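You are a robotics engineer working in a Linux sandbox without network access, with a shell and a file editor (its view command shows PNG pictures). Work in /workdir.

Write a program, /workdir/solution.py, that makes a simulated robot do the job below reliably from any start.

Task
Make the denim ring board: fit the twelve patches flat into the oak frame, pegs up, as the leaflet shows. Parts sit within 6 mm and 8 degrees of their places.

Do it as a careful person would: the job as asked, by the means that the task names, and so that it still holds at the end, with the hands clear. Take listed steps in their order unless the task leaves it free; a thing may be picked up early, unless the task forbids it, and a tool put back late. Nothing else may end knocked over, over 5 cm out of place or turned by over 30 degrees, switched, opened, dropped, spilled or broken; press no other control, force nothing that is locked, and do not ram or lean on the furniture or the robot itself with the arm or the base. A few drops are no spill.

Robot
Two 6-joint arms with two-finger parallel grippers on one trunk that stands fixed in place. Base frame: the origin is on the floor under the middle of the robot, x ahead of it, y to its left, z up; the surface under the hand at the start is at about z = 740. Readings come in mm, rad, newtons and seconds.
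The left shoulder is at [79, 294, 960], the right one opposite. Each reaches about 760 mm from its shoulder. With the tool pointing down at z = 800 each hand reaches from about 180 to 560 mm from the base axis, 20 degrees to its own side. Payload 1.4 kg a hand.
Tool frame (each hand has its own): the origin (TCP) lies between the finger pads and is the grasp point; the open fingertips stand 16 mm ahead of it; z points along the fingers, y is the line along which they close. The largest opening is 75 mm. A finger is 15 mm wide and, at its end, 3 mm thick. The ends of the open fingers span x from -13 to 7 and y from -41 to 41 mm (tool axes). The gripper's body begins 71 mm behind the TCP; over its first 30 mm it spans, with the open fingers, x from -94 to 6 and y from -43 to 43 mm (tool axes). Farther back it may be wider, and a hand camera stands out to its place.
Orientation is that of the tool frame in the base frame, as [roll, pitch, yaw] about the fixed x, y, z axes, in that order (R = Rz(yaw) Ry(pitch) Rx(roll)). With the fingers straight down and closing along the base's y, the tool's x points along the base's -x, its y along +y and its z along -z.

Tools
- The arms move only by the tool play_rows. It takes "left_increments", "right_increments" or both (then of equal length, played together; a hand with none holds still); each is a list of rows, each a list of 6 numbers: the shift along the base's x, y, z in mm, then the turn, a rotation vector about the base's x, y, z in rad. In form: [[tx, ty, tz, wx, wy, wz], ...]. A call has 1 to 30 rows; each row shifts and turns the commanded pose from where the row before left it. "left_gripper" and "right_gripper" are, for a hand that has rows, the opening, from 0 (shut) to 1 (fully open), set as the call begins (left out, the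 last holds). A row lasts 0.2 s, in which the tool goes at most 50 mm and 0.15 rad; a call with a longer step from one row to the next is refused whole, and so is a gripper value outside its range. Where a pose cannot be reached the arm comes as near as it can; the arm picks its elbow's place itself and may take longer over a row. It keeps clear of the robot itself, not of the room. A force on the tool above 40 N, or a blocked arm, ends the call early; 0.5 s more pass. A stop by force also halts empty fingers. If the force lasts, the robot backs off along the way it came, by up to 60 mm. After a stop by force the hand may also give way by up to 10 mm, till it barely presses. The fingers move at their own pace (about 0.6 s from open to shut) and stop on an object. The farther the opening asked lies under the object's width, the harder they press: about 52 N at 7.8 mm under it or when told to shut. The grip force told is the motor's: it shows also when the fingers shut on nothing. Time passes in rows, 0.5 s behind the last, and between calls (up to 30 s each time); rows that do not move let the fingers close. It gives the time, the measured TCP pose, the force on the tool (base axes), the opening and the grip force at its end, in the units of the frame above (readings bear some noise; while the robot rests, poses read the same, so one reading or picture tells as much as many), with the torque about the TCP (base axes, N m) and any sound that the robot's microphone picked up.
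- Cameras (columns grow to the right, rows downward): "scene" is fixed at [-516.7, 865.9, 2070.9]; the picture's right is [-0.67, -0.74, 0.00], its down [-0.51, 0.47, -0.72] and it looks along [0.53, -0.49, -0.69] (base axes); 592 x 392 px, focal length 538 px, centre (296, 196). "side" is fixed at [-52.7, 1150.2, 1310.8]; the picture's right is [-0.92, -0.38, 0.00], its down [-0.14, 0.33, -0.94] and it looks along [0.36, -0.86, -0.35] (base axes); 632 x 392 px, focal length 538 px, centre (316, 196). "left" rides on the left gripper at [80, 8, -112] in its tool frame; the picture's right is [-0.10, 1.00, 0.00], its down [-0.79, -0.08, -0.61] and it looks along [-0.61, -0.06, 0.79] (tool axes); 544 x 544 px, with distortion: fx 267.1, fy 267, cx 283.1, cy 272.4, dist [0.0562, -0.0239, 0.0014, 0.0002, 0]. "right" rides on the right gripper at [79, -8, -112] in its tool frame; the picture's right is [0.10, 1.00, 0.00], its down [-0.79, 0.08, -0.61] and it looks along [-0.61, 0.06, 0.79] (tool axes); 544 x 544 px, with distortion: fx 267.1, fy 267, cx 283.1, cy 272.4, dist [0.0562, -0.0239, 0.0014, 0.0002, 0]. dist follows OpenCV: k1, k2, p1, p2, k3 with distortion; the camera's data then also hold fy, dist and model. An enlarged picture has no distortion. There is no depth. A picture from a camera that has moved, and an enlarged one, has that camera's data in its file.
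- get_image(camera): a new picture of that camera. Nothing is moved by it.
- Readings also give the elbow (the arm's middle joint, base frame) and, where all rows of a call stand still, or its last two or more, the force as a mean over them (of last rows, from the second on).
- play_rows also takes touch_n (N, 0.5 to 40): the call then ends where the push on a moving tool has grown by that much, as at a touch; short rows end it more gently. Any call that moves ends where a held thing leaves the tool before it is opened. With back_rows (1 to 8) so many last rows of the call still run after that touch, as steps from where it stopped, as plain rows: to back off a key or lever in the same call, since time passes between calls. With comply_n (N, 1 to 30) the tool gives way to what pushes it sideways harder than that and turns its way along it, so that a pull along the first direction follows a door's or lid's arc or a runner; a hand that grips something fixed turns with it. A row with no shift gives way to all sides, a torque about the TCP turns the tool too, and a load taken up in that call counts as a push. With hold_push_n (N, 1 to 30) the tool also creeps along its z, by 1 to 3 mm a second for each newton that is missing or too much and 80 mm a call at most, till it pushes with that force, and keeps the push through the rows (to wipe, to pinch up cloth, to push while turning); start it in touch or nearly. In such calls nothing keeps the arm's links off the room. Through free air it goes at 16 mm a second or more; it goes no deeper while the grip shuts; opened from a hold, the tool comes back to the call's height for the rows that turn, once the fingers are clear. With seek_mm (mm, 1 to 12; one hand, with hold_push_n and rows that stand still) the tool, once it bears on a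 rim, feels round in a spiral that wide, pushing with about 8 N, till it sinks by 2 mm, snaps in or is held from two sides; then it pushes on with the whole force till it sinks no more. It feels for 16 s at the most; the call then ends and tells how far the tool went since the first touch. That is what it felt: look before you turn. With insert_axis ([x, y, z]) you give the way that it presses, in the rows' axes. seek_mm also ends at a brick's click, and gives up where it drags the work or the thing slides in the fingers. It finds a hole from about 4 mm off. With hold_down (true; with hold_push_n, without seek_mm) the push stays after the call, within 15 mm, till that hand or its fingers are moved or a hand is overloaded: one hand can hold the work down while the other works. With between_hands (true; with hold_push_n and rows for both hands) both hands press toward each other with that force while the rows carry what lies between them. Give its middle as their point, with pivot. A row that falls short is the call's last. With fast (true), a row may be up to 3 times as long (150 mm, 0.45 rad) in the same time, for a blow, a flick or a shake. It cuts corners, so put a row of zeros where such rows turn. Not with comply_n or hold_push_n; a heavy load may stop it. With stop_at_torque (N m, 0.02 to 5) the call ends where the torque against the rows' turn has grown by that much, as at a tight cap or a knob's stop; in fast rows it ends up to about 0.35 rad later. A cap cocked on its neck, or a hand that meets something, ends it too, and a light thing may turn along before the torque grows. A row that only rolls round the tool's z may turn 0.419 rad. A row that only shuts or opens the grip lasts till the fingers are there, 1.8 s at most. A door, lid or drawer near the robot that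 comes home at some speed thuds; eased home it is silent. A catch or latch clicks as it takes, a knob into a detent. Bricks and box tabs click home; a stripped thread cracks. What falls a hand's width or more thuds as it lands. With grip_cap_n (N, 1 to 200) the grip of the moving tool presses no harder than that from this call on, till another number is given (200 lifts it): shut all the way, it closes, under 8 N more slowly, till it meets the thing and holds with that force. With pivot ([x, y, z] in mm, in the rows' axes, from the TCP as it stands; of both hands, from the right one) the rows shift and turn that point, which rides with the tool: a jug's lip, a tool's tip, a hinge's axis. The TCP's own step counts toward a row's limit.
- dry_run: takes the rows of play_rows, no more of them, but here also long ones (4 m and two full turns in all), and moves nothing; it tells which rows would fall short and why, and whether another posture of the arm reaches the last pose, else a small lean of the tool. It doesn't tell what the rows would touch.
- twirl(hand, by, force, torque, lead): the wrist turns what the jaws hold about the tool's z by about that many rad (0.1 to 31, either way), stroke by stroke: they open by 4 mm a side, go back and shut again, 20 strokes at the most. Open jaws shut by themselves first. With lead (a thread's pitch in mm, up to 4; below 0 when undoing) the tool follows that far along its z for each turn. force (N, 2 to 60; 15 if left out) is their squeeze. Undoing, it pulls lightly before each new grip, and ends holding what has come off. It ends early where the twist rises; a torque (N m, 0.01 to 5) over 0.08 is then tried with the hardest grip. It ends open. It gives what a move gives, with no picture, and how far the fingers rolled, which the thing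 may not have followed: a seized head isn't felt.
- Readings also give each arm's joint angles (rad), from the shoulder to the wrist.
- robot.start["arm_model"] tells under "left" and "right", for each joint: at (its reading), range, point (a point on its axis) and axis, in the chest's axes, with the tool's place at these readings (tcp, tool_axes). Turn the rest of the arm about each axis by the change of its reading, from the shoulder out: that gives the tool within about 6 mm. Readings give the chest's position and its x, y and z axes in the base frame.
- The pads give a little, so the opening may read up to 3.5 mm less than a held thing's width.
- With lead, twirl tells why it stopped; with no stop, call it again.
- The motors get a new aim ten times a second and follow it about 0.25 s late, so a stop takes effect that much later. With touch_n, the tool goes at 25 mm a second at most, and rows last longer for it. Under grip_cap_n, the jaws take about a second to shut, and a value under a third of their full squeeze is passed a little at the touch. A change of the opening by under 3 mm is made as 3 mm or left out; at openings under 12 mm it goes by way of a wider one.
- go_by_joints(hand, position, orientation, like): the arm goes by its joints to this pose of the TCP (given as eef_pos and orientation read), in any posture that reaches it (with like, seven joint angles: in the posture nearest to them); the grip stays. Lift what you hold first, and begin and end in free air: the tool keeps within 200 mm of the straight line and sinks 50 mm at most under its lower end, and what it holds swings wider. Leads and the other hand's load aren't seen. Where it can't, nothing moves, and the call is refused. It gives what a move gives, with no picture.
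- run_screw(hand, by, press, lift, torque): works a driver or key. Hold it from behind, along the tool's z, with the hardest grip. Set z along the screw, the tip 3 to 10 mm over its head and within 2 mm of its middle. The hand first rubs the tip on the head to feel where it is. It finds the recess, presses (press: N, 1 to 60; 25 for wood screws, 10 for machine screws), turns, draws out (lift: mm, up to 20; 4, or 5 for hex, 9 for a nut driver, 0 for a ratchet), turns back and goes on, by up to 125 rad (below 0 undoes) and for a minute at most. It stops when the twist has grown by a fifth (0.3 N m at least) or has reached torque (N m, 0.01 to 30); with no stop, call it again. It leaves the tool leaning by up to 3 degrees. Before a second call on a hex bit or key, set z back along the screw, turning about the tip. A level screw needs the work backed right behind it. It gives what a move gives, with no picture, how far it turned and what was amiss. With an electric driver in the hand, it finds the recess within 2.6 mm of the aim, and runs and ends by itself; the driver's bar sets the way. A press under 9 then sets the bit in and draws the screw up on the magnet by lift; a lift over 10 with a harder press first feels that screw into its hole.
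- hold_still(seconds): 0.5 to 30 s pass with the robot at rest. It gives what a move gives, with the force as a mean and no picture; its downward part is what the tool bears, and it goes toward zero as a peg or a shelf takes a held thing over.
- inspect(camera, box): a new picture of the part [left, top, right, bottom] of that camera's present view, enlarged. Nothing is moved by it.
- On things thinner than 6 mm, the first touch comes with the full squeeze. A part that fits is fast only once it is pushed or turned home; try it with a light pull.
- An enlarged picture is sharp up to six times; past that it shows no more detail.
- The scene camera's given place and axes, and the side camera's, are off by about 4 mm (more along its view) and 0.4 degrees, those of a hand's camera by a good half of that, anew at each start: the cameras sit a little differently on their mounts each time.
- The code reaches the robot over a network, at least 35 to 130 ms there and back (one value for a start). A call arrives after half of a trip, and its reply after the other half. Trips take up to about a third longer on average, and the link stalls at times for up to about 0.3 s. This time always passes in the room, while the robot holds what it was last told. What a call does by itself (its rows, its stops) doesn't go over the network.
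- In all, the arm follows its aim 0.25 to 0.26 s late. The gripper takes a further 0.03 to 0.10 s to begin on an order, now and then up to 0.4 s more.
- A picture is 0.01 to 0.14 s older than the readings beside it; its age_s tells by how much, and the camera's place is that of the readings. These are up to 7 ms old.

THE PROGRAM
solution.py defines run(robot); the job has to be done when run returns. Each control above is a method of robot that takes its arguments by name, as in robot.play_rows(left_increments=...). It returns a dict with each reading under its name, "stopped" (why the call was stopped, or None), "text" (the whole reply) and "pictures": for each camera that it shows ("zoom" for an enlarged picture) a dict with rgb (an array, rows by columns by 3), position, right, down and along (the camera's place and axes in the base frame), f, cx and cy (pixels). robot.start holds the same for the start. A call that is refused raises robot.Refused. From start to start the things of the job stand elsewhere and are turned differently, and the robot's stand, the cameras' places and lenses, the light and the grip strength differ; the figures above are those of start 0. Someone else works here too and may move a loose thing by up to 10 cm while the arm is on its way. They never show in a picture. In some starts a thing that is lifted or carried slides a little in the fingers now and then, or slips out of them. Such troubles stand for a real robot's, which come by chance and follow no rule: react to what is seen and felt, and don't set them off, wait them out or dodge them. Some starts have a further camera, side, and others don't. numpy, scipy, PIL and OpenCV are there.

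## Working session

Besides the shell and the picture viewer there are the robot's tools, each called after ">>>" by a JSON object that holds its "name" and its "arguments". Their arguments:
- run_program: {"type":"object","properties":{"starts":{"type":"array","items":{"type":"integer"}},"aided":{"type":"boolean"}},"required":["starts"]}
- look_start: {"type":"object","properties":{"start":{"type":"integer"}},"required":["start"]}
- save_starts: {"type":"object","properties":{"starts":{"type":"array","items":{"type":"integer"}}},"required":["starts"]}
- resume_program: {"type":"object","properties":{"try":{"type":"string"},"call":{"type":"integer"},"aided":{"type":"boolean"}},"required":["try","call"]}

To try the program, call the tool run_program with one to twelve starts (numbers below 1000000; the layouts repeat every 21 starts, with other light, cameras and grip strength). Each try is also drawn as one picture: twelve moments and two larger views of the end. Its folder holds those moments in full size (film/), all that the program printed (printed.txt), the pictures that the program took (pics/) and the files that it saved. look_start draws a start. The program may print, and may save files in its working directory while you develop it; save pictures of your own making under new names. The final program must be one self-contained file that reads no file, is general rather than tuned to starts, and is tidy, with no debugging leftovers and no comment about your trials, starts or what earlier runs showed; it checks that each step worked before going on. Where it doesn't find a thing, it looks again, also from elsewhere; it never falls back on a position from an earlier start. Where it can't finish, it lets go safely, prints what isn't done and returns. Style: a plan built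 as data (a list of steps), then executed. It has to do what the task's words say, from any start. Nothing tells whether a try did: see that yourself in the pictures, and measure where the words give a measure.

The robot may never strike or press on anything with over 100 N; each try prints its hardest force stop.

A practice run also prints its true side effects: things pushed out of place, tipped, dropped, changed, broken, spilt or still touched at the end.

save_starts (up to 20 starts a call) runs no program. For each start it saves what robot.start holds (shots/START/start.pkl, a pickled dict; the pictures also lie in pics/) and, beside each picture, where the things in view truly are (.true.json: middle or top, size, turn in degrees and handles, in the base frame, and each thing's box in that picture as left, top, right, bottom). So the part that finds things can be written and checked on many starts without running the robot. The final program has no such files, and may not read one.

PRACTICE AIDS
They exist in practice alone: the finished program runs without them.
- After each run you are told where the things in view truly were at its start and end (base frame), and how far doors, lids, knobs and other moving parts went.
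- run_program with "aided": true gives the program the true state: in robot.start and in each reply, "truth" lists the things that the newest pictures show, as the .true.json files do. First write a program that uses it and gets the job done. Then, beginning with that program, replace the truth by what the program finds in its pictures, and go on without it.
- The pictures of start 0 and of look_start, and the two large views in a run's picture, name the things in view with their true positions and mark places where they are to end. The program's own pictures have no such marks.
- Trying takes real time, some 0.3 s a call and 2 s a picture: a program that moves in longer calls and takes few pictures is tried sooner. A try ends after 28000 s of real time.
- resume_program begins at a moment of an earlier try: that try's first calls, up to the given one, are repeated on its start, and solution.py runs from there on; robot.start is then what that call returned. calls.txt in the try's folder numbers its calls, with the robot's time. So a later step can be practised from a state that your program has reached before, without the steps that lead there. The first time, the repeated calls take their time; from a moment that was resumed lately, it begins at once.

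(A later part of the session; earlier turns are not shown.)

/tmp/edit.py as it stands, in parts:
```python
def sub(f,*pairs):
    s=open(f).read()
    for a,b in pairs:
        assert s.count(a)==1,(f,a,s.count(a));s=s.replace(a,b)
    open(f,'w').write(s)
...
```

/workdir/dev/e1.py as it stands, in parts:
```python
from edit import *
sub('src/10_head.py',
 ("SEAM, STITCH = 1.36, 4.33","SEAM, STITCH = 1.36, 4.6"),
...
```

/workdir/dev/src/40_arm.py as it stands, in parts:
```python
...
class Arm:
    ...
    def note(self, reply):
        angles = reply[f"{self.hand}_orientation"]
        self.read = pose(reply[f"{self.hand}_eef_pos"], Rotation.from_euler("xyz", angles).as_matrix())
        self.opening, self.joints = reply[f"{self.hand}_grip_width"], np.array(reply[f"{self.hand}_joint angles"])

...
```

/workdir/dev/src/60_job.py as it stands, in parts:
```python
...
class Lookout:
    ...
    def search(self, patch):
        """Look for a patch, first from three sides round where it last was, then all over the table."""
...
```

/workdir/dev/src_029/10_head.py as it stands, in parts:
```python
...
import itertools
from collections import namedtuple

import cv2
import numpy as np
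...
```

```bash
cd /workdir/dev; tail -n 30 src/60_job.py; cat src/40_arm.py src/50_plan.py
```

```text
Step = namedtuple("Step", "name action arguments")


def make_plan(shop):
    plan = [Step("look over the table", shop.take_stock, ()),
            Step("find the frame", shop.find_frame, ()),
            Step("calibrate the arms", shop.calibrate, ()),
            Step("find the patches", shop.find_patches, ())]
    for row in range(len(LEAFLET)):
        plan += [Step(f"fit the {patch.name}", shop.fit, (patch,)) for patch in shop.patches if patch.row == row]
        plan += [Step(f"check row {row + 1}", shop.check_rows, (row,))]
    return plan


def run(robot):
    shop = Workshop(robot)
    plan = make_plan(shop)
    for number, step in enumerate(plan):
        try:
            step.action(*step.arguments)
        except (Trouble, robot.Refused) as trouble:
            print(f"Could not {step.name}: {trouble}.")
            print("Not done:", "; ".join(step.name for step in plan[number:]))
            shop.free_hand()
            break
    else:
        print("All twelve patches lie flat at their places.")
    shop.park()


# ---------------------------------------------------------------- moving

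def heading_of(T):
    return np.arctan2(-T[0, 1], T[1, 1])


def between(A, B, step, angle=0.135):
    """Poses from A to B, a row apart.  The heading never passes the way back to the robot."""
    a, b = heading_of(A), heading_of(B)
    lean = turn((0, 0, -a)) @ A[:3, :3]
    rest = turn_vector(turn((0, 0, -b)) @ B[:3, :3] @ lean.T)
    way = B[:3, 3] - A[:3, 3]
    rows = max(1, int(np.ceil(max(np.linalg.norm(way) / step, np.linalg.norm(rest + (b - a) * UP) / angle))))
    return [pose(A[:3, 3] + s * way, turn((0, 0, a + s * (b - a))) @ turn(s * rest) @ lean)
            for s in np.arange(1, rows + 1) / rows]


def offset(A, B):
    """The shift and the turn, both in the base's axes, that take pose A to pose B."""
    return np.r_[B[:3, 3] - A[:3, 3], turn_vector(B[:3, :3] @ A[:3, :3].T)]


def moved(T, six):
    return pose(T[:3, 3] + six[:3], turn(six[3:]) @ T[:3, :3])


class Arm:
    """One arm and its camera.  Poses handed in and out are real ones, not readings."""

    def __init__(self, robot, hand, calibration):
        self.robot, self.hand, self.calibration = robot, hand, calibration
        self.side, self.linkage = HANDS[hand], calibration.linkages[hand]
        self.note(robot.start)
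        self.command, self.still, self.stopped = self.read, True, None
        self.first_view = View(robot.start["pictures"][hand], hand, self.read, self.opening)
        self.mount = inverse(self.read) @ self.first_view.read
        self.table_colours = []
        # The patch in the fingers, its pose in the tool's axes, and where the tool was last seen to be.
        self.load = self.held = self.seen = None

    def note(self, reply):
        angles = reply[f"{self.hand}_orientation"]
        self.read = pose(reply[f"{self.hand}_eef_pos"], Rotation.from_euler("xyz", angles).as_matrix())
        self.opening, self.joints = reply[f"{self.hand}_grip_width"], np.array(reply[f"{self.hand}_joint angles"])

    @property
    def pose(self):
        return self.calibration.real(self.hand, self.read)

    def play(self, commands, opening=None, **options):
        """Send one row for each commanded pose.  Tells whether all of them ran and were reached."""
        if opening is not None:
            options[f"{self.hand}_gripper"] = opening / MAX_OPENING
        for first in range(0, len(commands), 30):
            chunk = commands[first:first + 30]
            rows = [offset(a, b).tolist() for a, b in zip([self.command] + chunk, chunk)]
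            before = self.read, self.joints
            reply = self.robot.play_rows(**{f"{self.hand}_increments": rows}, **options)
            self.note(reply)
            self.still, self.stopped = False, reply["stopped"]
            if self.stopped or "out of reach" in reply["text"]:
                self.unjam(*before)
                # The arm takes its next rows from where it is.
                self.command = self.read
                return False
            self.command = chunk[-1]
        return True

    def unjam(self, T, joints):
        """Rows can't move an arm with a joint pushed past its stop.  It goes back by its joints."""
        q = self.joints[TURNING]
        if ((q < self.linkage.low) | (q > self.linkage.high)).any():
            angles = Rotation.from_matrix(T[:3, :3]).as_euler("xyz")
            self.note(self.robot.go_by_joints(hand=self.hand, position=T[:3, 3].tolist(),
                                              orientation=angles.tolist(), like=joints.tolist()))

    def follow(self, legs, **options):
        """Play straight legs, each a commanded pose and the step (mm a row) at which to go there."""
        commands = [self.command]
        for goal, step in legs:
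            commands += between(commands[-1], goal, step)
        return self.play(commands[1:], **options)

    @property
    def lag(self):
        return np.linalg.norm(self.command[:3, 3] - self.read[:3, 3])

    def move(self, *waypoints, step=35.0, **options):
        """Go through free air.  Tells whether the tool got there."""
        legs = [(self.calibration.to_read(self.hand, T), step) for T in waypoints]
        if not self.follow(legs, **options) and not self.stopped:
            self.follow(legs[-1:])
        return not self.stopped and np.linalg.norm(offset(self.read, legs[-1][0])[:3]) < 25

    def aim(self, goal):
        """The command that takes the tool from where it was just seen to this pose."""
        return moved(self.command, offset(*(self.calibration.to_read(self.hand, T) for T in (self.seen, goal))))

    def ease(self, *goals, step=2.5):
        return self.follow([(self.aim(goal), step) for goal in goals])

    def leeway(self, direction):
        """How far to aim past a wall to press on it lightly.  The arm gives most across its own plane."""
        across = unit(np.cross(UP, self.read[:3, 3] - self.linkage.base))
        return 5 * direction + 13 * (direction @ across) * across

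    def correct(self, target):
        """Take up a seen miss.  Coming in from above and one side, friction holds back alike each time."""
        goal = self.aim(target)
        return self.follow([(shifted(goal, (0, 5, 22)), 12), (shifted(goal, (0, 0, 10)), 3), (goal, 2)])

    def settle(self, target, tolerance):
        """Go on toward a pose till the readings say that the tool is there, or nearly."""
        for _ in range(4):
            miss = offset(self.pose, target)
            if (abs(miss[:3]) < tolerance).all() or self.lag > 13:
                break
            if not self.follow([(moved(self.command, 0.8 * miss), 2.0)]):
                return False
        return abs(offset(self.pose, target)[:3]).max() < 4

    def bowed(self, T, drop):
        """A pose lowered by so much with the shoulder alone, as suits an arm at full stretch."""
        shoulder = pose(self.linkage.base)
        out = apply(inverse(shoulder) @ T, [-TCP_FROM_WRIST, (0, 0, 0)]) * (1, 1, 0)
        return shoulder @ pose(R=turn(np.cross(UP, unit(out[0])) * drop / np.linalg.norm(out[1]))) @ inverse(shoulder) @ T

    def grip(self, opening, force=200.0):
        self.play([self.command], opening, grip_cap_n=force)

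    @property
    def holds(self):
        return abs(self.opening - 2 * PEG_RADIUS) < 5

    @property
    def sighting(self):
        return Sighting(self.hand, self.read, self.read @ self.mount)

    def view_of(self, picture):
        zoom = picture["f"] / self.first_view.lens[0, 0]
        colour = np.median(self.table_colours, 0) if len(self.table_colours) > 2 else None
        view = View(picture, self.hand, camera_pose(picture) @ inverse(self.mount), self.opening, zoom, colour)
        if len(self.table_colours) < 8:
            self.table_colours.append((view.table_hue, view.table_tint))
        return view

    def rest(self):
        """The soft arm swings on for a moment after a move."""
        if not self.still:
            self.play([self.command] * 2)
            self.still = True

    def look(self):
        self.rest()
        return self.view_of(self.robot.get_image(camera=self.hand)["pictures"][self.hand])

    def look_at(self, points):
        """An enlarged view of these points, given in the camera's axes."""
        self.rest()
        pixels, whole = self.first_view.pixels(points), min(self.first_view.blind.shape)
        size = int(np.clip(np.ptp(pixels, axis=0).max(), 110, whole / 2))
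        left, top = (int(np.clip(middle - size / 2, 0, whole - size)) for middle in (pixels.min(0) + pixels.max(0)) / 2)
        reply = self.robot.inspect(camera=self.hand, box=[left, top, left + size, top + size])
        return self.view_of(reply["pictures"]["zoom"])


# ---------------------------------------------------------------- choosing grasps

HEADINGS = wrap(ANGLES)
TILTS = np.r_[5:45:5, 43:53:3] * DEG
STEEPEST_IN_FRAME, SPARE_IN_FRAME = 44 * DEG, 18.0
# A hand reaches farthest tilted till its camera is nearly on the table, and banked to keep the camera off it.
FAR_LEANS = np.array([(58, 16), (59, 24), (60, 30), (61, 35), (61, 39), (62, 43), (63, 47)]) * DEG
WITHIN_REACH = 655.0
# How high over the table a patch is carried, and where the tool then is.
CARRY, HOVER = 62.0, 95.0
OPEN, NARROW = 38.0, 32.0
FINGER_POINTS = np.array([(7, 3, 15), (-4, 3, 15), (7, 8, -5), (-40, 11, -18), (7, 17, -35)])
BODY_POINTS = np.array([(4, 50, -66), (-94, 52, -66), (4, 52, -100), (-94, 52, -100), (4, 17, -66), (-94, 17, -66),
                        (-20, 52, -66), (-45, 52, -66), (-70, 52, -66), (-44, 28, -125), (-44, 28, -150)])
FINGER_CORNER = np.array([7.0, 0, 15.5])
CAMERA_POINT = np.array([80.0, 0, -112])
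LEFT_CAMERA_CORNERS = np.array([(x, y, z) for x, z in ((104, -124), (89, -105), (85, -139)) for y in (-4, 21)])
WRIST_POINTS, WRIST_RADIUS = -np.array([TCP_FROM_WRIST, TCP_FROM_WRIST + WRIST * UP]), 72.0
# The beam that bears the arms: how far it reaches ahead and aside, and its height over the table.
BEAM, BEAM_TOP = (175.0, 430.0), 135.0

Carry = namedtuple("Carry", "cost hand tool goal")
Drag = namedtuple("Drag", "cost hand tool way")


def grasp_pose(heading, tilt):
    """The tool at the peg of a patch that lies at the origin.  A flat hand pinches it nearer the tips."""
    flat = np.clip((tilt - 45 * DEG) / (12 * DEG), 0, 1)
    R = tool_turn(heading, tilt)
    return pose((PEG_GRIPPED + 4 * flat) * UP - R @ (-2.5 + flat, 0, 4 + 6 * flat), R)


def far_pinch_pose(heading, tilt, bank):
    """The banked tool at a patch that lies at the origin, its lower finger on the cloth beside the peg."""
    R, side = turn((bank, 0, 0)) @ tool_turn(0, tilt), np.sign(bank)
    corner = R @ (FINGER_CORNER - (0, side * NARROW / 2, 0))
    return flat_pose(0, 0, 0, heading) @ pose((0.5, -side * (PEG_RADIUS + 3), THICK + 2) - corner, R)


GRASPS = np.array([[grasp_pose(heading, tilt) for tilt in TILTS] for heading in HEADINGS])


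def placed(tools, points):
    """Where points of the hand are at one or many tool poses."""
    return tools[..., None, :3, 3] + points @ np.swapaxes(tools[..., :3, :3], -1, -2)


def off_the_beam(hand, T):
    """A tool pose, moved out by as much as keeps its camera off the robot's beam."""
    x, _, z = apply(T, LEFT_CAMERA_CORNERS * (1, HANDS[hand], 1)).T
    return shifted(T, (max(np.minimum(BEAM[0] + 18 - x, 2 * (TABLE + BEAM_TOP + 30 - z)).max(), 0), 0, 0))


class Ground:
    """A top view of the table: where it was seen bare, and how high things stand on it."""

    CELL, CORNER, SHAPE = 4.0, np.array([0.0, -900.0]), (450, 275)

    def __init__(self):
        self.bare = np.zeros(self.SHAPE, np.uint8)
        rows, columns = np.indices(self.SHAPE)
        self.places = self.CORNER + self.CELL * np.stack([columns, rows], -1)

    def cells(self, points):
        return np.int32(np.round((np.asarray(points)[..., :2] - self.CORNER) / self.CELL))

    def at(self, raster, points):
        cells = self.cells(points)
        return raster[np.clip(cells[..., 1], 0, self.SHAPE[0] - 1), np.clip(cells[..., 0], 0, self.SHAPE[1] - 1)]

    def note(self, view, camera, table):
        other = cv2.morphologyEx(np.uint8(~materials(view)[2]), cv2.MORPH_CLOSE, np.ones((9, 9), np.uint8))
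        points = apply(inverse(camera), at_height(self.places.reshape(-1, 2), table))
        near = np.linalg.norm(points, axis=1) < 3 * (camera[2, 3] - table)
        self.bare |= (view.clear(points, other) & near).reshape(self.SHAPE)

    def clear_round(self, place, radius):
        """Count a known thing's surroundings as bare: the thing itself is drawn where it lies."""
        cv2.circle(self.bare, self.cells(place).tolist(), int(radius / self.CELL), 1, -1)

    @property
    def ends(self):
        """The y of the table's right and left end.  A wall may stand at either."""
        y = self.places[self.bare.sum(1) > 40, 0, 1]
        return y.min(initial=0), y.max(initial=0)

    def heights(self, frame, patches):
        """Over the table.  What was never seen bare rises away from the robot, as the leaflet does."""
        known = cv2.fillPoly(self.bare.copy(), [self.cells(apply(frame, at_height(rectangle(FRAME_OUT) * 1.22, 0)))], 1)
        strange = cv2.morphologyEx(1 - known, cv2.MORPH_OPEN, np.ones((5, 5), np.uint8))
        strange = cv2.morphologyEx(strange, cv2.MORPH_CLOSE, np.ones((19, 19), np.uint8))
        column = np.arange(self.SHAPE[1])
        depth = self.CELL * (column - np.maximum.accumulate(np.where(strange, 0, column), 1))
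        heights = np.float32(strange * np.where(self.places[..., 0] > 400, np.minimum(30 + 1.3 * depth, 280), 30))
        heights[self.places[..., 1] != np.clip(self.places[..., 1], *self.ends)] = 1000
        bodies = [(rectangle(BEAM), BEAM_TOP), (apply(frame, at_height(grown(rectangle(FRAME_OUT), 12), 0)), RIM)]
        for patch in patches:
            rise = patch.pose[2, 3] - frame[2, 3]
            bodies += [(patch.corners(patch.pose), rise + THICK), (apply(patch.pose, PEG_BODY[:8]), rise + PEG_TOP)]
        for outline, top in bodies:
            heights = np.maximum(heights, cv2.fillPoly(np.zeros_like(heights), [self.cells(outline)], float(top)))
        return heights

    def widened(self, heights, by):
        size = 2 * round(by / self.CELL) + 1
        return cv2.dilate(heights, cv2.getStructuringElement(cv2.MORPH_ELLIPSE, (size, size)))


class Planner:
    """Picks hand, heading and tilt for a carry, with the table as it is but for some patches."""

    def __init__(self, calibration, ground, patches):
        self.calibration, self.ground = calibration, ground
        self.heights, self.ends = ground.heights(calibration.frame, patches), ground.ends
        self.round_hand, self.round_camera = ground.widened(self.heights, 8), ground.widened(self.heights, 14)

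    def clearance(self, hand, tools, opening=OPEN):
        """How far the hand, and its camera, stay clear of things at one or many tool poses."""
        half, found = np.r_[FINGER_POINTS + (0, opening / 2, 0), BODY_POINTS], []
        for body, heights in ((np.r_[half, half * (1, -1, 1)], self.round_hand),
                              (LEFT_CAMERA_CORNERS * (1, HANDS[hand], 1), self.round_camera)):
            points = placed(tools, body)
            found.append((points[..., 2] - self.ground.at(heights, points)).min(-1) - self.calibration.table)
        y = placed(tools, WRIST_POINTS)[..., 1]
        wrist = np.minimum(y - self.ends[0], self.ends[1] - y).min(-1) - WRIST_RADIUS
        return np.minimum(found[0], wrist), found[1]

    def costs(self, hand, T, tip=None):
        """How awkward it is to hold a patch that lies at T, for each heading and tilt.

        A tip is given for a place in the frame.  There the arm needs more stretch to spare.
        """
        place, lying = T[:3, 3], unturned(T)
        raised = pose((*place[:2], self.calibration.table + CARRY), lying[:3, :3] if tip is None else tip)
        low, high = lying @ GRASPS, raised @ GRASPS
        slack, margin = np.minimum(self.calibration.room(hand, low), self.calibration.room(hand, high))
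        slack, steepest = (slack, np.inf) if tip is None else (slack - SPARE_IN_FRAME, STEEPEST_IN_FRAME)
        above, camera = self.clearance(hand, low)
        way = place - self.calibration.linkages[hand].base
        aside = wrap(HEADINGS - np.arctan2(way[1], way[0]))[:, None]
        cost = (((TILTS - 15 * DEG) / (22 * DEG)) ** 2 + (aside / (80 * DEG)) ** 2 + 4 * np.exp(-slack / 7)
                + 4 * np.exp(-margin / 0.1) + 3 * np.exp(-np.maximum(camera, 0) / 6))
        fine = (slack > 5) & (margin > 0.07) & (above > 2) & (camera > 0) & (TILTS < steepest)
        return np.where(fine, cost, np.inf)

    def taking_costs(self, patch):
        """For each hand, the costs where the patch lies.  Grasps like those that failed cost more."""
        costs = {hand: self.costs(hand, patch.pose) for hand in HANDS}
        for hand, heading in patch.bad_grasps:
            costs[hand] += 3 * np.exp(-(wrap(HEADINGS - yaw_of(patch.pose) - heading)[:, None] / (25 * DEG)) ** 2)
        return costs

    def fitting_costs(self, patch, goal):
        """For each hand, the costs at the patch's place in the frame."""
        return {hand: self.costs(hand, goal, goal[:3, :3] @ patch.tip @ goal[:3, :3].T) for hand in HANDS}

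    def direct(self, patch, goal):
        """The best carry straight into the frame."""
        steps = round(wrap(yaw_of(goal) - yaw_of(patch.pose)) / ANGLES[1])
        starts, ends, carries = self.taking_costs(patch), self.fitting_costs(patch, goal), []
        for hand in HANDS:
            total = starts[hand] + np.roll(ends[hand], -steps, 0)
            carries.append(Carry(total.min(), hand, GRASPS[np.unravel_index(total.argmin(), total.shape)], goal))
        return min(carries, key=lambda carry: carry.cost)

    def staged(self, patch, goal, starts=None, away_from=(), distance=130):
        """The best carry to a free spot from which the patch can go into the frame; the cost is of both."""
        free = self.ground.widened(self.heights, 60) == 0
        spots = self.ground.places[::10, ::10][free[::10, ::10]]
        spots = spots[(spots[:, 0] > 240) & (spots[:, 0] < 620) & (abs(spots[:, 1]) < 560)]
        for point in away_from:
            spots = spots[np.linalg.norm(spots - point[:2], axis=1) > distance]
        rolls = (np.arange(len(ANGLES))[:, None] + np.arange(len(ANGLES))) % len(ANGLES)
        steps = round(wrap(yaw_of(goal) - yaw_of(patch.pose)) / ANGLES[1])
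        starts, ends = starts or self.taking_costs(patch), self.fitting_costs(patch, goal)
        best = Carry(np.inf, None, None, None)
        for spot in at_height(spots, self.calibration.table):
            there = {hand: self.costs(hand, pose(spot)) for hand in HANDS}
            onward = np.min([(there[hand] + ends[hand][rolls]).min((1, 2)) for hand in HANDS], 0)
            onward = onward[(steps - np.arange(len(ANGLES))) % len(ANGLES)]
            onward += (np.linalg.norm(spot - patch.pose[:3, 3]) + np.linalg.norm(spot - goal[:3, 3])) / 600
            for hand, start in starts.items():
                total = start + there[hand][rolls] + onward[:, None, None]
                by, heading, tilt = np.unravel_index(total.argmin(), total.shape)
                if total.min() < best.cost:
                    lying = flat_pose(*spot, yaw_of(patch.pose) + ANGLES[by])
                    best = Carry(total.min(), hand, GRASPS[heading, tilt], lying)
        return best

    def onward(self, hand, patch, held, goal, away_from):
        """The same for a patch that is in this hand already."""
        grasp = flat_pose(0, 0, 0, yaw_of(patch.pose)) @ inverse(held)
        likeness = (GRASPS[..., :3, :3] * grasp[:3, :3]).sum((-1, -2))
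        return self.staged(patch, goal, {hand: np.where(likeness == likeness.max(), 0, np.inf)}, away_from)

    def carry(self, patch, goal):
        direct = self.direct(patch, goal)
        return direct if direct.cost < 5 else min(direct, self.staged(patch, goal), key=lambda carry: carry.cost)

    def drag(self, patch):
        """The best way to slide a patch nearer that is too far off to be lifted."""
        best, place = Drag(np.inf, None, None, None), patch.pose[:3, 3]
        for hand, (tilt, bank), aside in itertools.product(HANDS, FAR_LEANS, np.arange(-50, 51, 5) * DEG):
            out = (place - self.calibration.linkages[hand].base) * (1, 1, 0)
            tool = far_pinch_pose(np.arctan2(out[1], out[0]) + aside, tilt, HANDS[hand] * bank)
            slack, margin = self.calibration.room(hand, shifted(tool, place))
            for veer in np.array([0, 25, -25]) * DEG if slack > 1.5 and margin > 0.07 else ():
                way = -max(np.linalg.norm(out) - WITHIN_REACH, 30) * turn((0, 0, veer)) @ unit(out) / np.cos(veer)
                path = place + np.linspace(0, 1, 6)[:, None] * way
                above = np.min(self.clearance(hand, np.array([shifted(tool, point) for point in [place, *path + 12 * UP]])))
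                swept = self.ground.at(self.heights, path[1:, None, :2] + (patch.corners(patch.pose) - place)[:, :2])
                cost = 12 + 4 * np.exp(-slack / 7) + (bank / (25 * DEG)) ** 4 + abs(veer)
                if above > 0 and swept.max() == 0 and cost < best.cost:
                    best = Drag(cost, hand, tool, way)
        return best

    def move(self, patch, goal):
        """A carry if the peg is within reach, else a drag."""
        carry = self.carry(patch, goal)
        return carry if carry.cost < np.inf else self.drag(patch)

    def vantage(self, hand, point, aside, distance, least_tilt):
        """A tool pose from which the point is seen above the fingers, or None."""
        way = point - self.calibration.linkages[hand].base
        for tilt in np.arange(least_tilt, 52, 3) * DEG:
            R = tool_turn(np.arctan2(way[1], way[0]) + aside, tilt)
            T = pose(point - R @ (CAMERA_POINT + distance * np.array([-0.3, 0, 0.954])), R)
            slack, margin = self.calibration.room(hand, T)
            if slack > 8 and margin > 0.08 and min(self.clearance(hand, T)) > 35:
                return T
        return None


def gaps(outlines, walls):
    """The gap from each of many outlines to each wall, a convex polygon; below zero they overlap."""
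    normals, found = outward(outlines[0]), []
    for wall in walls:
        own = (wall @ normals.T).min(0) - dot(outlines, normals)
        other = (outlines @ outward(wall).T).min(1) - dot(wall, outward(wall))
        found.append(np.maximum(own.max(1), other.max(1)))
    return np.array(found).T


def way_in(patch, neighbours):
    """Where on the board to lower a patch, with how much room round it, and where to slide it then.

    On its way in it may overhang the near rim.
    """
    x, y = FRAME_IN
    rim = [rectangle((200, 20)) + (0, side * (y + 20)) for side in (-1, 1)]
    rim += [rectangle((20, 200)) + (side * (x + 20), 0) for side in (-1, 1)]
    shifts = np.array(list(itertools.product(np.arange(-12, 12.1, 0.25), np.arange(-22, 5, 0.25))))
    gap, off = gaps(patch.outline + patch.home + shifts[:, None], rim + neighbours), np.linalg.norm(shifts, axis=1)
    room = gap[:, 1:].min(1)
    entry = (np.minimum(room, 6) - 0.02 * off).argmax()
    packed = shifts @ patch.push - 0.02 * off ** 2 - 5 * np.maximum(-gap.min(1), 0) - 10 * np.maximum(off - 3.5, 0)
    return patch.home + shifts[entry], room[entry], patch.home + shifts[packed.argmax()]
```

```bash
cd /workdir/dev; cat src/30_vision.py src/32_find.py
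```

```text
# ---------------------------------------------------------------- seeing

FINGER = [(4, -1, 17), (4, 4, 17), (-9, -1, 17), (-9, 4, 17), (7, -1, 0), (7, 8, 0),
          (0, -1, -64), (0, 29, -64), (-65, -1, -64), (-65, 29, -64)]
SPACING = 2.0
FINGERTIP = (5.1, 2.0, 14.6)
PALM = list(itertools.product((-94, 0), (-52, 52), (-64, -95)))

Edges = namedtuple("Edges", "points along side stitched")
Fit = namedtuple("Fit", "pose cov share count")


def camera_pose(picture):
    axes = np.array([picture["right"], picture["down"], picture["along"]]).T
    return pose(picture["position"], Rotation.from_matrix(axes).as_matrix())


def hue_and_tint(colours):
    """How red rather than yellow these colours are, and how warm."""
    r, g, b = np.moveaxis(colours + 4, -1, 0)
    return (r - g) / np.maximum(r - b, 1), np.log(r / b)


class View:
    """A hand camera's picture, with the readings that go with it."""

    def __init__(self, picture, hand, tool, opening, zoom=1.0, usual_colour=None):
        self.hand, self.tool, self.opening, self.zoom = hand, tool, opening, zoom
        self.rgb = picture["rgb"].astype(np.float32)
        self.lens = np.array([[picture["f"], 0, picture["cx"] - 0.5],
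                              [0, picture.get("fy", picture["f"]), picture["cy"] - 0.5], [0, 0, 1]])
        self.dist = np.array(picture.get("dist", np.zeros(5)), float)
        self.read = camera_pose(picture)
        self.blind = np.zeros(self.rgb.shape[:2], np.uint8)
        to_camera = inverse(self.read) @ tool
        for side in (1, -1):
            self.hide(self.blind, apply(to_camera, (np.array(FINGER) + [0, opening / 2, 0]) * [1, side, 1]), 5)
        self.hide(self.blind, apply(to_camera, PALM), 5)
        self.table_hue, self.table_tint = self.table_colour(usual_colour)

    def table_colour(self, usual):
        """The table's hue and tint.  Unless they are about known, it is most of what looks warm above the fingers."""
        colours = np.stack(hue_and_tint(cv2.blur(self.rgb, (3, 3))[::3, ::3][self.blind[::3, ::3] == 0]), 1)
        if usual is None:
            upper = colours[:len(colours) // 2]
            usual = np.median(upper[upper[:, 1] >= min(0.3, upper[:, 1].max())], 0)
        alike = colours[np.linalg.norm((colours - usual) / (0.06, 0.18), axis=1) < 1]
        return np.median(alike, 0) if len(alike) > 800 else usual

    def oak(self, colours):
        """From 0 to 1, how much these colours look like oak."""
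        hue, tint = hue_and_tint(colours)
        return np.clip((hue - self.table_hue - 0.04) / 0.1, 0, 1) * np.clip((tint - self.table_tint + 0.42) / 0.17, 0, 1)

    def pixels(self, points):
        x, y = (points[..., k] / np.maximum(points[..., 2], 1.0) for k in (0, 1))
        k1, k2, p1, p2, k3 = self.dist
        r = np.minimum(x * x + y * y, 2.2)
        bulge = 1 + r * (k1 + r * (k2 + r * k3))
        bent = np.stack([x * bulge + 2 * p1 * x * y + p2 * (r + 2 * x * x),
                         y * bulge + p1 * (r + 2 * y * y) + 2 * p2 * x * y], -1)
        return np.clip(bent * self.lens[[0, 1], [0, 1]] + self.lens[:2, 2], -5e3, 5e3)

    def slopes(self, pixels):
        return cv2.undistortPoints(np.float64(pixels).reshape(-1, 1, 2), self.lens, self.dist)[:, 0]

    def on_plane(self, pixels, camera, z):
        """Where these pixels lie on the level plane at height z; far off for those that miss it."""
        rays = at_height(self.slopes(pixels), 1) @ camera[:3, :3].T
        return camera[:2, 3] + rays[:, :2] * ((z - camera[2, 3]) / np.minimum(rays[:, 2], -1e-3))[:, None]

    def hide(self, mask, points, margin):
        """Mark the picture of a convex body, given in the camera's axes, in a mask."""
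        points = points[points[:, 2] > 10]
        if len(points) > 2:
            hull = cv2.convexHull(np.int32(np.round(self.pixels(points))))
            cv2.fillConvexPoly(mask, hull, 1)
            cv2.polylines(mask, [hull], True, 1, round((2 * margin - 1) * self.zoom))

    def clear(self, points, mask=None, border=5):
        """Which of these points, given in the camera's axes, can be seen."""
        mask = self.blind if mask is None else mask
        u, v = np.round(self.pixels(points)).astype(int).T
        h, w = mask.shape
        inside = (points[:, 2] > 25) & (u >= border) & (v >= border) & (u < w - border) & (v < h - border)
        return inside & (mask[np.clip(v, 0, h - 1), np.clip(u, 0, w - 1)] == 0)

    def cut(self, pixels):
        """Which of these pixels lie at the picture's border or next to the gripper."""
        mask = np.pad(self.blind[1:-1, 1:-1], 1, constant_values=1)
        return cv2.dilate(mask, np.ones((5, 5), np.uint8))[pixels[:, 1], pixels[:, 0]] > 0

    def sample(self, pixels):
        grid = np.float32(pixels).reshape(len(pixels), -1, 2)
        colours = cv2.remap(self.rgb, grid, None, cv2.INTER_LINEAR, borderMode=cv2.BORDER_REPLICATE)
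        return colours.reshape(*np.shape(pixels)[:-1], 3)


def outline_edges(polygons, z, stitched):
    """Samples along the sides of level polygons.  What they bound lies to their left."""
    sides = [ends for polygon in polygons for ends in zip(polygon, np.roll(polygon, -1, 0))]
    points, along, side = zip(*[(a + s * unit(b - a), unit(b - a), number) for number, (a, b) in enumerate(sides)
                                for s in np.arange(3.5, np.linalg.norm(b - a) - 3.5, SPACING)])
    return Edges(at_height(points, z), at_height(along, 0), np.eye(len(sides))[list(side)], stitched)


def stitch_edges(patch):
    return outline_edges([grown(patch.outline, -STITCH)], THICK, True)


FRAME_EDGES = outline_edges([rectangle(FRAME_OUT), rectangle(FRAME_IN)[::-1]], RIM, False)
FRAME_BODY = prism(rectangle(FRAME_OUT), 0, RIM)
PEG_BODY = prism(PEG_RADIUS * FAN[::9], THICK, PEG_TOP)


def border_signal(strip, pitch, view):
    """High where the rim's oak gives way to something else, or to oak in the shade."""
    smooth = gaussian_filter1d(strip, 0.8 / pitch, axis=1, mode="nearest")
    face, beyond = (np.roll(smooth, side * round(1.5 / pitch), 1) for side in (1, -1))
    slope = gaussian_filter1d(strip, 0.8 / pitch, axis=1, order=1, mode="nearest") / pitch
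    slope = np.linalg.norm(slope * (1.3, 1.3, 1) - 0.5 * slope.mean(2, keepdims=True), axis=2)
    light, lighter = np.linalg.norm(face + beyond, axis=2) / 2 + 40, beyond[..., 0] > face[..., 0]
    return slope, slope / light * view.oak(face) * (1 - view.oak(beyond) * lighter)


def stitch_signal(strip, pitch, view):
    """High where a thin orange line runs with like cloth on both sides."""
    warmth = (strip[..., 0] - strip[..., 2]) / (strip[..., 0] + strip[..., 2] + 40)
    line = gaussian_filter1d(warmth, 0.3 / pitch, axis=1, mode="nearest")
    left, right = (np.roll(line, side * round(1.4 / pitch), 1) for side in (1, -1))
    ridge = line - (left + right) / 2
    cloth = hue_and_tint(np.roll(strip, round(1.4 / pitch), 1))[1] < view.table_tint - 0.17
    return ridge, ridge * cloth * np.exp(-((left - right) / 0.06) ** 2)


class Probes:
    """Search lines across the edges of a thing at pose T in the camera, `span` to either side.

    Distances along them are in pixels of the plain picture, also in an enlarged one.
    """

    def __init__(self, view, edges, T, span, mask):
        seen = view.clear(apply(T, edges.points), mask)
        self.view, self.points, self.side = view, edges.points[seen], edges.side[seen]
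        if len(self.points) < 16:
            return
        self.centre = view.pixels(apply(T, self.points))
        along = view.pixels(apply(T, self.points + SPACING * edges.along[seen])) - self.centre
        self.weight = np.minimum(np.linalg.norm(along, axis=1) / (4 * np.sqrt(view.zoom)), 1)
        along = unit(along)
        self.across = np.c_[-along[:, 1], along[:, 0]]
        self.pitch, length, signal = (0.25, 3, stitch_signal) if edges.stitched else (0.5, 2, border_signal)
        self.steps = np.arange(-span - 3, span + 3.1, self.pitch)
        beside = view.zoom * along[:, None] * np.arange(-length, length + 0.1, 2 * self.pitch)[:, None]
        lines = self.centre[:, None] + view.zoom * self.across[:, None] * self.steps[:, None]
        self.signal, self.worth = signal(view.sample(lines[:, :, None] + beside[:, None]).mean(2), self.pitch, view)
        self.worth[:, abs(self.steps) > span + 0.6] = 0

    def offsets(self, T):
        """Where on its line each sample lies if the thing is at T."""
        return dot(self.view.pixels(apply(T, self.points)) - self.centre, self.across) / self.view.zoom

    def jacobian(self, T):
        pull = np.stack([self.offsets(shifted(T, 0.01 * e)) - self.offsets(T) for e in np.eye(3)], 1) / 0.01
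        return np.c_[pull, np.cross(apply(T, self.points), pull)]

    def peaks(self):
        """On each line, where the worthiest peak is, and its worth."""
        before, here, after = self.signal[:, :-2], self.signal[:, 1:-1], self.signal[:, 2:]
        worth = self.worth[:, 1:-1] * ((here >= before) & (here > after))
        best = np.arange(len(here)), (worth * np.exp(-2 * (self.steps[1:-1] / self.steps[-1]) ** 2)).argmax(1)
        nearer = 0.5 * (before - after)[best] / np.minimum((before - 2 * here + after)[best], -1e-9)
        return self.steps[1:-1][best[1]] + self.pitch * np.clip(nearer, -1, 1), worth[best]

    def vote(self, T, prior, dice):
        """The pose within the prior that most lines agree on, found by ever narrower sampling."""
        merit = np.clip(self.worth / 0.04, 0, 1) * self.weight[:, None]
        root = np.linalg.cholesky(prior)
        J, lines = self.jacobian(T) @ root / self.pitch, np.arange(len(merit))
        guesses = 1.3 * dice.normal(size=(3000, 6))
        for blur in (4, 2.5, 1.5, 1, 0.6):
            wide = gaussian_filter1d(maximum_filter1d(merit, 1 + 2 * round(blur / self.pitch / 2)), blur / self.pitch / 2)
            columns = np.clip(np.round(guesses @ J.T).astype(int) + len(self.steps) // 2, 0, len(self.steps) - 1)
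            best = guesses[np.argsort(0.15 * dot(guesses, guesses) - wide[lines, columns].sum(1))[:60]]
            pairs = best[dice.integers(60, size=(3, 1200))]
            guesses = np.r_[best, pairs[0] + 0.35 * (pairs[1] - pairs[2]) + 0.02 * blur * dice.normal(size=(1200, 6))]
        return twist(root @ best[0]) @ T


def refine(view, edges, begin, expected, prior, mask=None, spans=(3, 2, 1.5)):
    """The pose in the camera at which the edges meet the picture, given a Gaussian prior on it.

    Each side as a whole may show a little off its true place.
    """
    T, stiffness, sharpness = begin, np.linalg.inv(prior), 0.4 if edges.stitched else 0.8
    for span in spans:
        probes = Probes(view, edges, T, span, mask)
        if len(probes.points) < 16:
            return Fit(expected, prior, 0.0, 0.0)
        found, worth = probes.peaks()
        for scale in (span, span / 2, span / 4):
            miss, J = probes.offsets(T) - found, probes.jacobian(T)
            weight = probes.weight * np.clip(worth / 0.03, 0, 1) / (1 + (miss / max(scale, 0.75 * sharpness)) ** 2) ** 2
            weight /= (sharpness / 2) ** 2
            shared = probes.side.T * weight
            weighed = J.T * weight - (shared @ J).T / (shared.sum(1) + (0.35 * sharpness) ** -2) @ shared
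            normal = weighed @ J + stiffness
            T = twist(-np.linalg.solve(normal, weighed @ miss + stiffness @ untwist(T @ inverse(expected)))) @ T
    count = probes.weight[(abs(probes.offsets(T) - found) < sharpness) & (worth > 0.01)].sum()
    return Fit(T, np.linalg.inv(normal), count / probes.weight.sum(), count)


def best_fit(view, edges, expected, prior, mask, span=22, tries=4):
    """Search the whole prior for the edges, anew from the best pose so far until they fit well."""
    dice, best = np.random.default_rng(0), refine(view, edges, expected, expected, prior, mask)
    for attempt in range(tries):
        begin = best.pose if attempt % 2 else expected
        probes = Probes(view, edges, begin, span, mask)
        if best.share > 0.95 or len(probes.points) < 16:
            break
        fit = refine(view, edges, probes.vote(begin, prior, dice), expected, prior, mask)
        best = max(best, fit, key=lambda fit: fit.share * fit.count)
    return best


def materials(view):
    """Masks of the cloth, the oak and the bare table in a picture, told apart by hue."""
    hue, tint = hue_and_tint(cv2.GaussianBlur(view.rgb, (0, 0), 0.8))
    seen, warm, red = view.blind == 0, tint > view.table_tint - 0.29, hue > view.table_hue + 0.11
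    return seen & ~warm, seen & warm & red, seen & warm & ~red


def sharp_edges(view):
    """Where a picture's colour changes at once, as at a thing's outline but not in glare or shade."""
    tint = hue_and_tint(cv2.GaussianBlur(view.rgb, (0, 0), 1))[1]
    return cv2.morphologyEx(tint, cv2.MORPH_GRADIENT, np.ones((5, 5), np.uint8)) > 0.2


def blobs(mask, least):
    """Outlines of the regions of a mask that cover at least so many pixels."""
    mask = cv2.morphologyEx(np.uint8(mask), cv2.MORPH_OPEN, np.ones((3, 3), np.uint8))
    outlines = cv2.findContours(mask, cv2.RETR_EXTERNAL, cv2.CHAIN_APPROX_NONE)[0]
    return [outline[:, 0] for outline in outlines if cv2.contourArea(outline) >= least]


def camera_shift(views):
    """How far a camera sits from its given place, in the tool's axes, by where the fingertips show.

    The views have one opening.  The fingers are what stays dark in all of them.
    """
    view, steps = views[0], np.arange(-16, 20, 0.25)
    mount = inverse(view.tool) @ view.read
    normal, pull = np.eye(3) / 100, np.zeros(3)
    for side in (1, -1):
        tip = (np.array(FINGERTIP) + (0, view.opening / 2, 0)) * (1, side, 1)
        window = view.pixels(apply(inverse(mount), tip)) + np.stack(np.meshgrid(steps, steps), -1)
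        light = np.max([other.sample(window).sum(2) for other in views], 0)
        labels = cv2.connectedComponents(np.uint8(light < np.mean(np.percentile(light, (5, 70)))))[1]
        finger = window[labels == labels[-1, light[-1].argmin()]]
        end = finger[finger[:, 1] < finger[:, 1].min() + 3].mean(0)
        ray = unit(mount[:3, :3] @ [*view.slopes(end)[0], 1])
        across = np.eye(3) - np.outer(ray, ray)
        normal += across
        pull += across @ (tip - mount[:3, 3])
    return np.linalg.solve(normal, pull)


def fit_silhouette(view, outline, body, expected, prior, begin):
    """The pose in the camera at which a convex body fills an outline."""
    points = view.slopes(outline[~view.cut(outline)][::3])
    T, stiffness = begin, np.linalg.inv(prior)

    def outside(T):
        seen = apply(T, body)
        hull = cv2.convexHull(np.float32(seen[:, :2] / np.maximum(seen[:, 2:], 20)))[:, 0]
        return ((points[:, None] - hull) * outward(hull)).sum(2).max(1) * view.lens[0, 0]

    nudges = np.diag([0.1] * 3 + [0.0005] * 3)
    for scale in (30, 20, 12, 8, 5, 3, 2, 2):
        miss = outside(T)
        J = np.stack([(outside(twist(nudge) @ T) - miss) / nudge.max() for nudge in nudges], 1)
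        weight = 1 / (scale ** 2 + miss ** 2)
        pull = J.T @ (weight * miss) + stiffness @ untwist(T @ inverse(expected))
        T = twist(-np.linalg.solve(J.T @ (J * weight[:, None]) + stiffness, pull)) @ T
    return T, np.mean(abs(outside(T)) < 2)


def frame_outlines(view, camera):
    """Oak regions of about the frame's size: each one's outline and the frame's rough pose."""
    for outline in blobs(materials(view)[1], 2500):
        points = np.float32(view.on_plane(outline, camera, TABLE + 0.75 * RIM))
        middle, size, angle = cv2.minAreaRect(points)
        yaw = angle * DEG + (np.pi / 2 if size[0] < size[1] else 0)
        fullness = cv2.contourArea(points) / (4 * FRAME_OUT[0] * FRAME_OUT[1])
        if 0.6 < fullness < 1.6 and max(size) < 360 and view.cut(outline).mean() < 0.25 and middle[0] < 850:
            # The board's y points away from the robot.
            yield outline, flat_pose(*middle, TABLE, yaw % np.pi - np.pi)


def fit_frame(view, calibration, mask=None, search=False):
    """Fit the frame in a view and, if that works, learn from it.  Gives its pose in the camera."""
    camera, prior = calibration.camera(view), calibration.doubt(view, True)
    expected = inverse(camera) @ calibration.frame
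    fits = [refine(view, FRAME_EDGES, expected, expected, prior, mask, (6, 4, 2, 2)) if search
            else best_fit(view, FRAME_EDGES, expected, 3 * prior, mask)]
    for outline, rough in frame_outlines(view, camera) if search else ():
        begin, _ = fit_silhouette(view, outline, FRAME_BODY, expected, prior, inverse(camera) @ rough)
        fits.append(refine(view, FRAME_EDGES, begin, expected, prior, mask))
    fit = max(fits, key=lambda fit: fit.share * fit.count)
    trace_log("frame", fit)
    if fit.share < (0.8 if search else 0.6) or fit.count < (80 if search else 40):
        return None
    prior = prior if search else 3 * prior
    calibration.learn(view, fit.pose, np.linalg.inv(np.linalg.inv(fit.cov) - 0.999 * np.linalg.inv(prior)))
    return fit


# Each cloth's brightness and blueness beside the table's, as logarithms.
CLOTHS = {"cream": (0.18, 0.53), "grey": (-0.42, 0.71), "pale": (-0.03, 0.99), "dark": (-0.83, 1.2)}
# The share of its stitch line that has to show for a patch where it is expected, and for one that was lost.
LIKELY, CERTAIN = 0.66, 0.82

Blob = namedtuple("Blob", "middle breadth colour grain")


def breadth(points):
    """How far a shape reaches in each direction of the fan, from its own middle; and that middle."""
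    reach = (points @ FAN.T).max(0)
    middle = 2 * reach @ FAN / len(FAN)
    return reach - FAN @ middle, middle


def cloth_blobs(view, camera, calibration):
    """Patch-sized pieces of cloth that lie whole in a view, outside the frame."""
    cloth, _, table = materials(view)
    taken = np.zeros(cloth.shape, np.uint8)
    for corner in rectangle(FRAME_OUT):
        block = corner + rectangle((23, 23)) - 8 * np.sign(corner)
        view.hide(taken, apply(inverse(camera) @ calibration.frame, prism(block, 0, RIM)), 1)
    for outline in blobs(cloth & (taken == 0), 120):
        points = view.on_plane(outline, camera, calibration.table + THICK)
        reach, middle = breadth(points)
        height, distance = camera[2, 3] - calibration.table, np.linalg.norm(middle - camera[:2, 3])
        if not 24 < reach.mean() < 48 or view.cut(outline).mean() > 0.04 or height < 0.36 * distance:
            continue
        inside = cv2.fillPoly(np.zeros_like(taken), [outline], 1)
        face = (cv2.erode(inside, np.ones((3, 3), np.uint8)) > 0) & cloth
        around = (cv2.dilate(inside, np.ones((25, 25), np.uint8)) > cv2.dilate(inside, np.ones((9, 9), np.uint8))) & table
        if face.sum() > 30 and around.sum() > 300:
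            r, g, b = np.log((np.median(view.rgb[face], 0) + 4) / (np.median(view.rgb[around], 0) + 4))
            yield Blob(middle, reach, np.array([g, b - r]), (height ** 2 + distance ** 2) / height / view.lens[0, 0])


def resemblance(blob, patch, table):
    """How unlike a patch a blob is, and the patch's pose if it is that one."""
    reach, middle = breadth(patch.outline)
    miss = np.array([blob.breadth - np.roll(reach, k) for k in range(len(FAN))])
    shape = miss.var(1) + 0.3 * miss.mean(1) ** 2
    best = shape.argmin()
    colour = (((blob.colour - CLOTHS[patch.colour]) / (0.1, 0.1)) ** 2).sum()
    T = flat_pose(*blob.middle, table, ANGLES[best]) @ flat_pose(*-middle, 0)
    return shape[best] / (0.5 + (0.4 * blob.grain) ** 2) + colour, T


def spread_about(T, shift, rise, yaw, lean):
    """Covariance, in the camera's axes, of a patch at pose T that may lie off by so much."""
    A = twist_map(T)
    return (A * np.array([shift, shift, rise, lean, lean, yaw]) ** 2) @ A.T


def fit_patch(view, patch, expected, prior, mask, least_share=LIKELY):
    """The patch's pose in the camera, by its stitch line, or None if too little of that is there."""
    mask = mask.copy()
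    view.hide(mask, apply(expected, PEG_BODY), 2)
    fit = best_fit(view, stitch_edges(patch), expected, prior, mask)
    trace_log("fit", patch, fit)
    return fit.pose if fit.share > least_share and fit.count > 22 else None


def thread_distances(view, patch):
    """For each pixel, how far it is to a thin orange line on cloth of about this patch's colour."""
    rgb = cv2.GaussianBlur(view.rgb, (0, 0), 0.35 * view.zoom)
    warmth = (rgb[..., 0] - rgb[..., 2]) / (rgb[..., 0] + rgb[..., 2] + 40)
    size = 2 * round(1.3 * view.zoom) + 1
    ridge = cv2.morphologyEx(warmth, cv2.MORPH_TOPHAT, np.ones((size, size), np.uint8))
    tint = cv2.medianBlur(cv2.erode(hue_and_tint(rgb)[1], np.ones((size, size), np.uint8)), 5)
    thread = (ridge > 0.02) & (abs(tint - view.table_tint + CLOTHS[patch.colour][1]) < 0.25) & (view.blind == 0)
    return cv2.distanceTransform(np.uint8(~thread), cv2.DIST_L2, 3) / view.zoom


def comb(view, camera, patch, table, taken):
    """Poses, best first, at which a patch may lie anywhere in a view, also askew or on top of things.

    Random guesses are improved each by itself.  A guess is x, y, the rise of the lowest corner, the lean and the yaw.
    """
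    distance, dice, line = thread_distances(view, patch), np.random.default_rng(0), stitch_edges(patch).points[::3]
    threads = view.on_plane(np.argwhere(distance == 0)[:, ::-1], camera, table + 2 * THICK) if distance.min() == 0 else []
    if len(threads) < 50:
        return []

    def poses(guesses):
        R = (Rotation.from_rotvec(guesses[:, 3:] * (1, 1, 0)) * Rotation.from_rotvec(guesses[:, 3:] * (0, 0, 1))).as_matrix()
        return R, np.c_[guesses[:, :2], table + abs(guesses[:, 2]) - (R[:, 2, :2] @ patch.outline.T).min(1)]

    def merit(guesses, blur):
        R, place = poses(guesses)
        pixels = view.pixels(apply(inverse(camera), line @ R.transpose(0, 2, 1) + place[:, None]))
        u, v = np.clip(pixels, 0, np.array(distance.shape[::-1]) - 1).astype(int).T
        free = (np.linalg.norm(guesses[:, None, :2] - taken, axis=2) > 15).all(1)
        return np.exp(-(distance[v, u] / blur) ** 2).mean(0) * free - 0.002 * abs(guesses[:, 2]) - 0.2 * (1 - R[:, 2, 2])

    spread, count = np.array([20, 20, 10, 14 * DEG, 14 * DEG, 2 * np.pi]), 60000
    guesses = spread * dice.normal(size=(count, 6))
    guesses[:, :2] += threads[dice.integers(len(threads), size=count)]
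    guesses = guesses[np.argsort(-merit(guesses, 4))[:300]]
    for blur in (4, 3, 3, 2, 2, 1.5, 1.5, 1):
        tries = guesses[:, None] + blur * np.array([0.7, 0.7, 1.5, 2 * DEG, 2 * DEG, DEG]) * dice.normal(size=(300, 40, 6))
        tries[:, 0] = guesses
        merits = merit(tries.reshape(-1, 6), blur).reshape(300, 40)
        guesses = tries[np.arange(300), merits.argmax(1)]
    order = np.argsort(-merits.max(1))
    return [pose(place, R) for R, place in zip(*poses(guesses[order[:4]]))]
```

```bash
cd /workdir/dev; rm -rf src_032; cp -r src src_032
python3 - <<'E'
from edit import sub
sub('src/10_head.py',("from collections import namedtuple\n","from collections import namedtuple\nfrom contextlib import suppress\n"))
sub('src/40_arm.py',("""            self.note(self.robot.go_by_joints(hand=self.hand, position=T[:3, 3].tolist(),
                                              orientation=angles.tolist(), like=joints.tolist()))
""","""            with suppress(self.robot.Refused):
                self.note(self.robot.go_by_joints(hand=self.hand, position=T[:3, 3].tolist(),
                                                  orientation=angles.tolist(), like=joints.tolist()))
"""))
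sub('src/60_job.py',("except (Trouble, robot.Refused) as trouble:","except (Trouble, robot.Refused, np.linalg.LinAlgError) as trouble:"))
E
./final.sh
cd /workdir; python3 - <<'E'
import ast,re,collections
src=open('solution.py').read()
tree=ast.parse(src)
words=collections.Counter(re.findall(r'[A-Za-z_]\w*',src))
names=set()
for n in ast.walk(tree):
    if isinstance(n,(ast.FunctionDef,ast.ClassDef)): names.add(n.name)
    if isinstance(n,ast.Name) and isinstance(n.ctx,ast.Store): names.add(n.id)
    if isinstance(n,ast.Attribute) and isinstance(n.ctx,ast.Store): names.add(n.attr)
    if isinstance(n,ast.arg): names.add(n.arg)
    if isinstance(n,ast.alias): names.add((n.asname or n.name).split('.')[0])
print('once:',[n for n in names if words[n]<2])
# unused locals/args per function
for f in ast.walk(tree):
    if isinstance(f,ast.FunctionDef):
        st={n.id for n in ast.walk(f) if isinstance(n,ast.Name) and isinstance(n.ctx,ast.Store)}|{a.arg for a in f.args.args}
        ld={n.id for n in ast.walk(f) if isinstance(n,ast.Name) and isinstance(n.ctx,ast.Load)}
        u=st-ld-{'_','self'}
        if u: print(f.name,u)
at_st={n.attr for n in ast.walk(tree) if isinstance(n,ast.Attribute) and isinstance(n.ctx,ast.Store)}
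at_ld={n.attr for n in ast.walk(tree) if isinstance(n,ast.Attribute) and isinstance(n.ctx,ast.Load)}
print('attrs never read',at_st-at_ld)
print('max line',max(map(len,src.splitlines())))
print([l for l in src.splitlines() if re.search(r'truth|open\(|trace|pickle|trial|debug',l)])
E
```

```text
1809 ../solution.py
once: ['run']
attrs never read {'column'}
max line 128
[]
```

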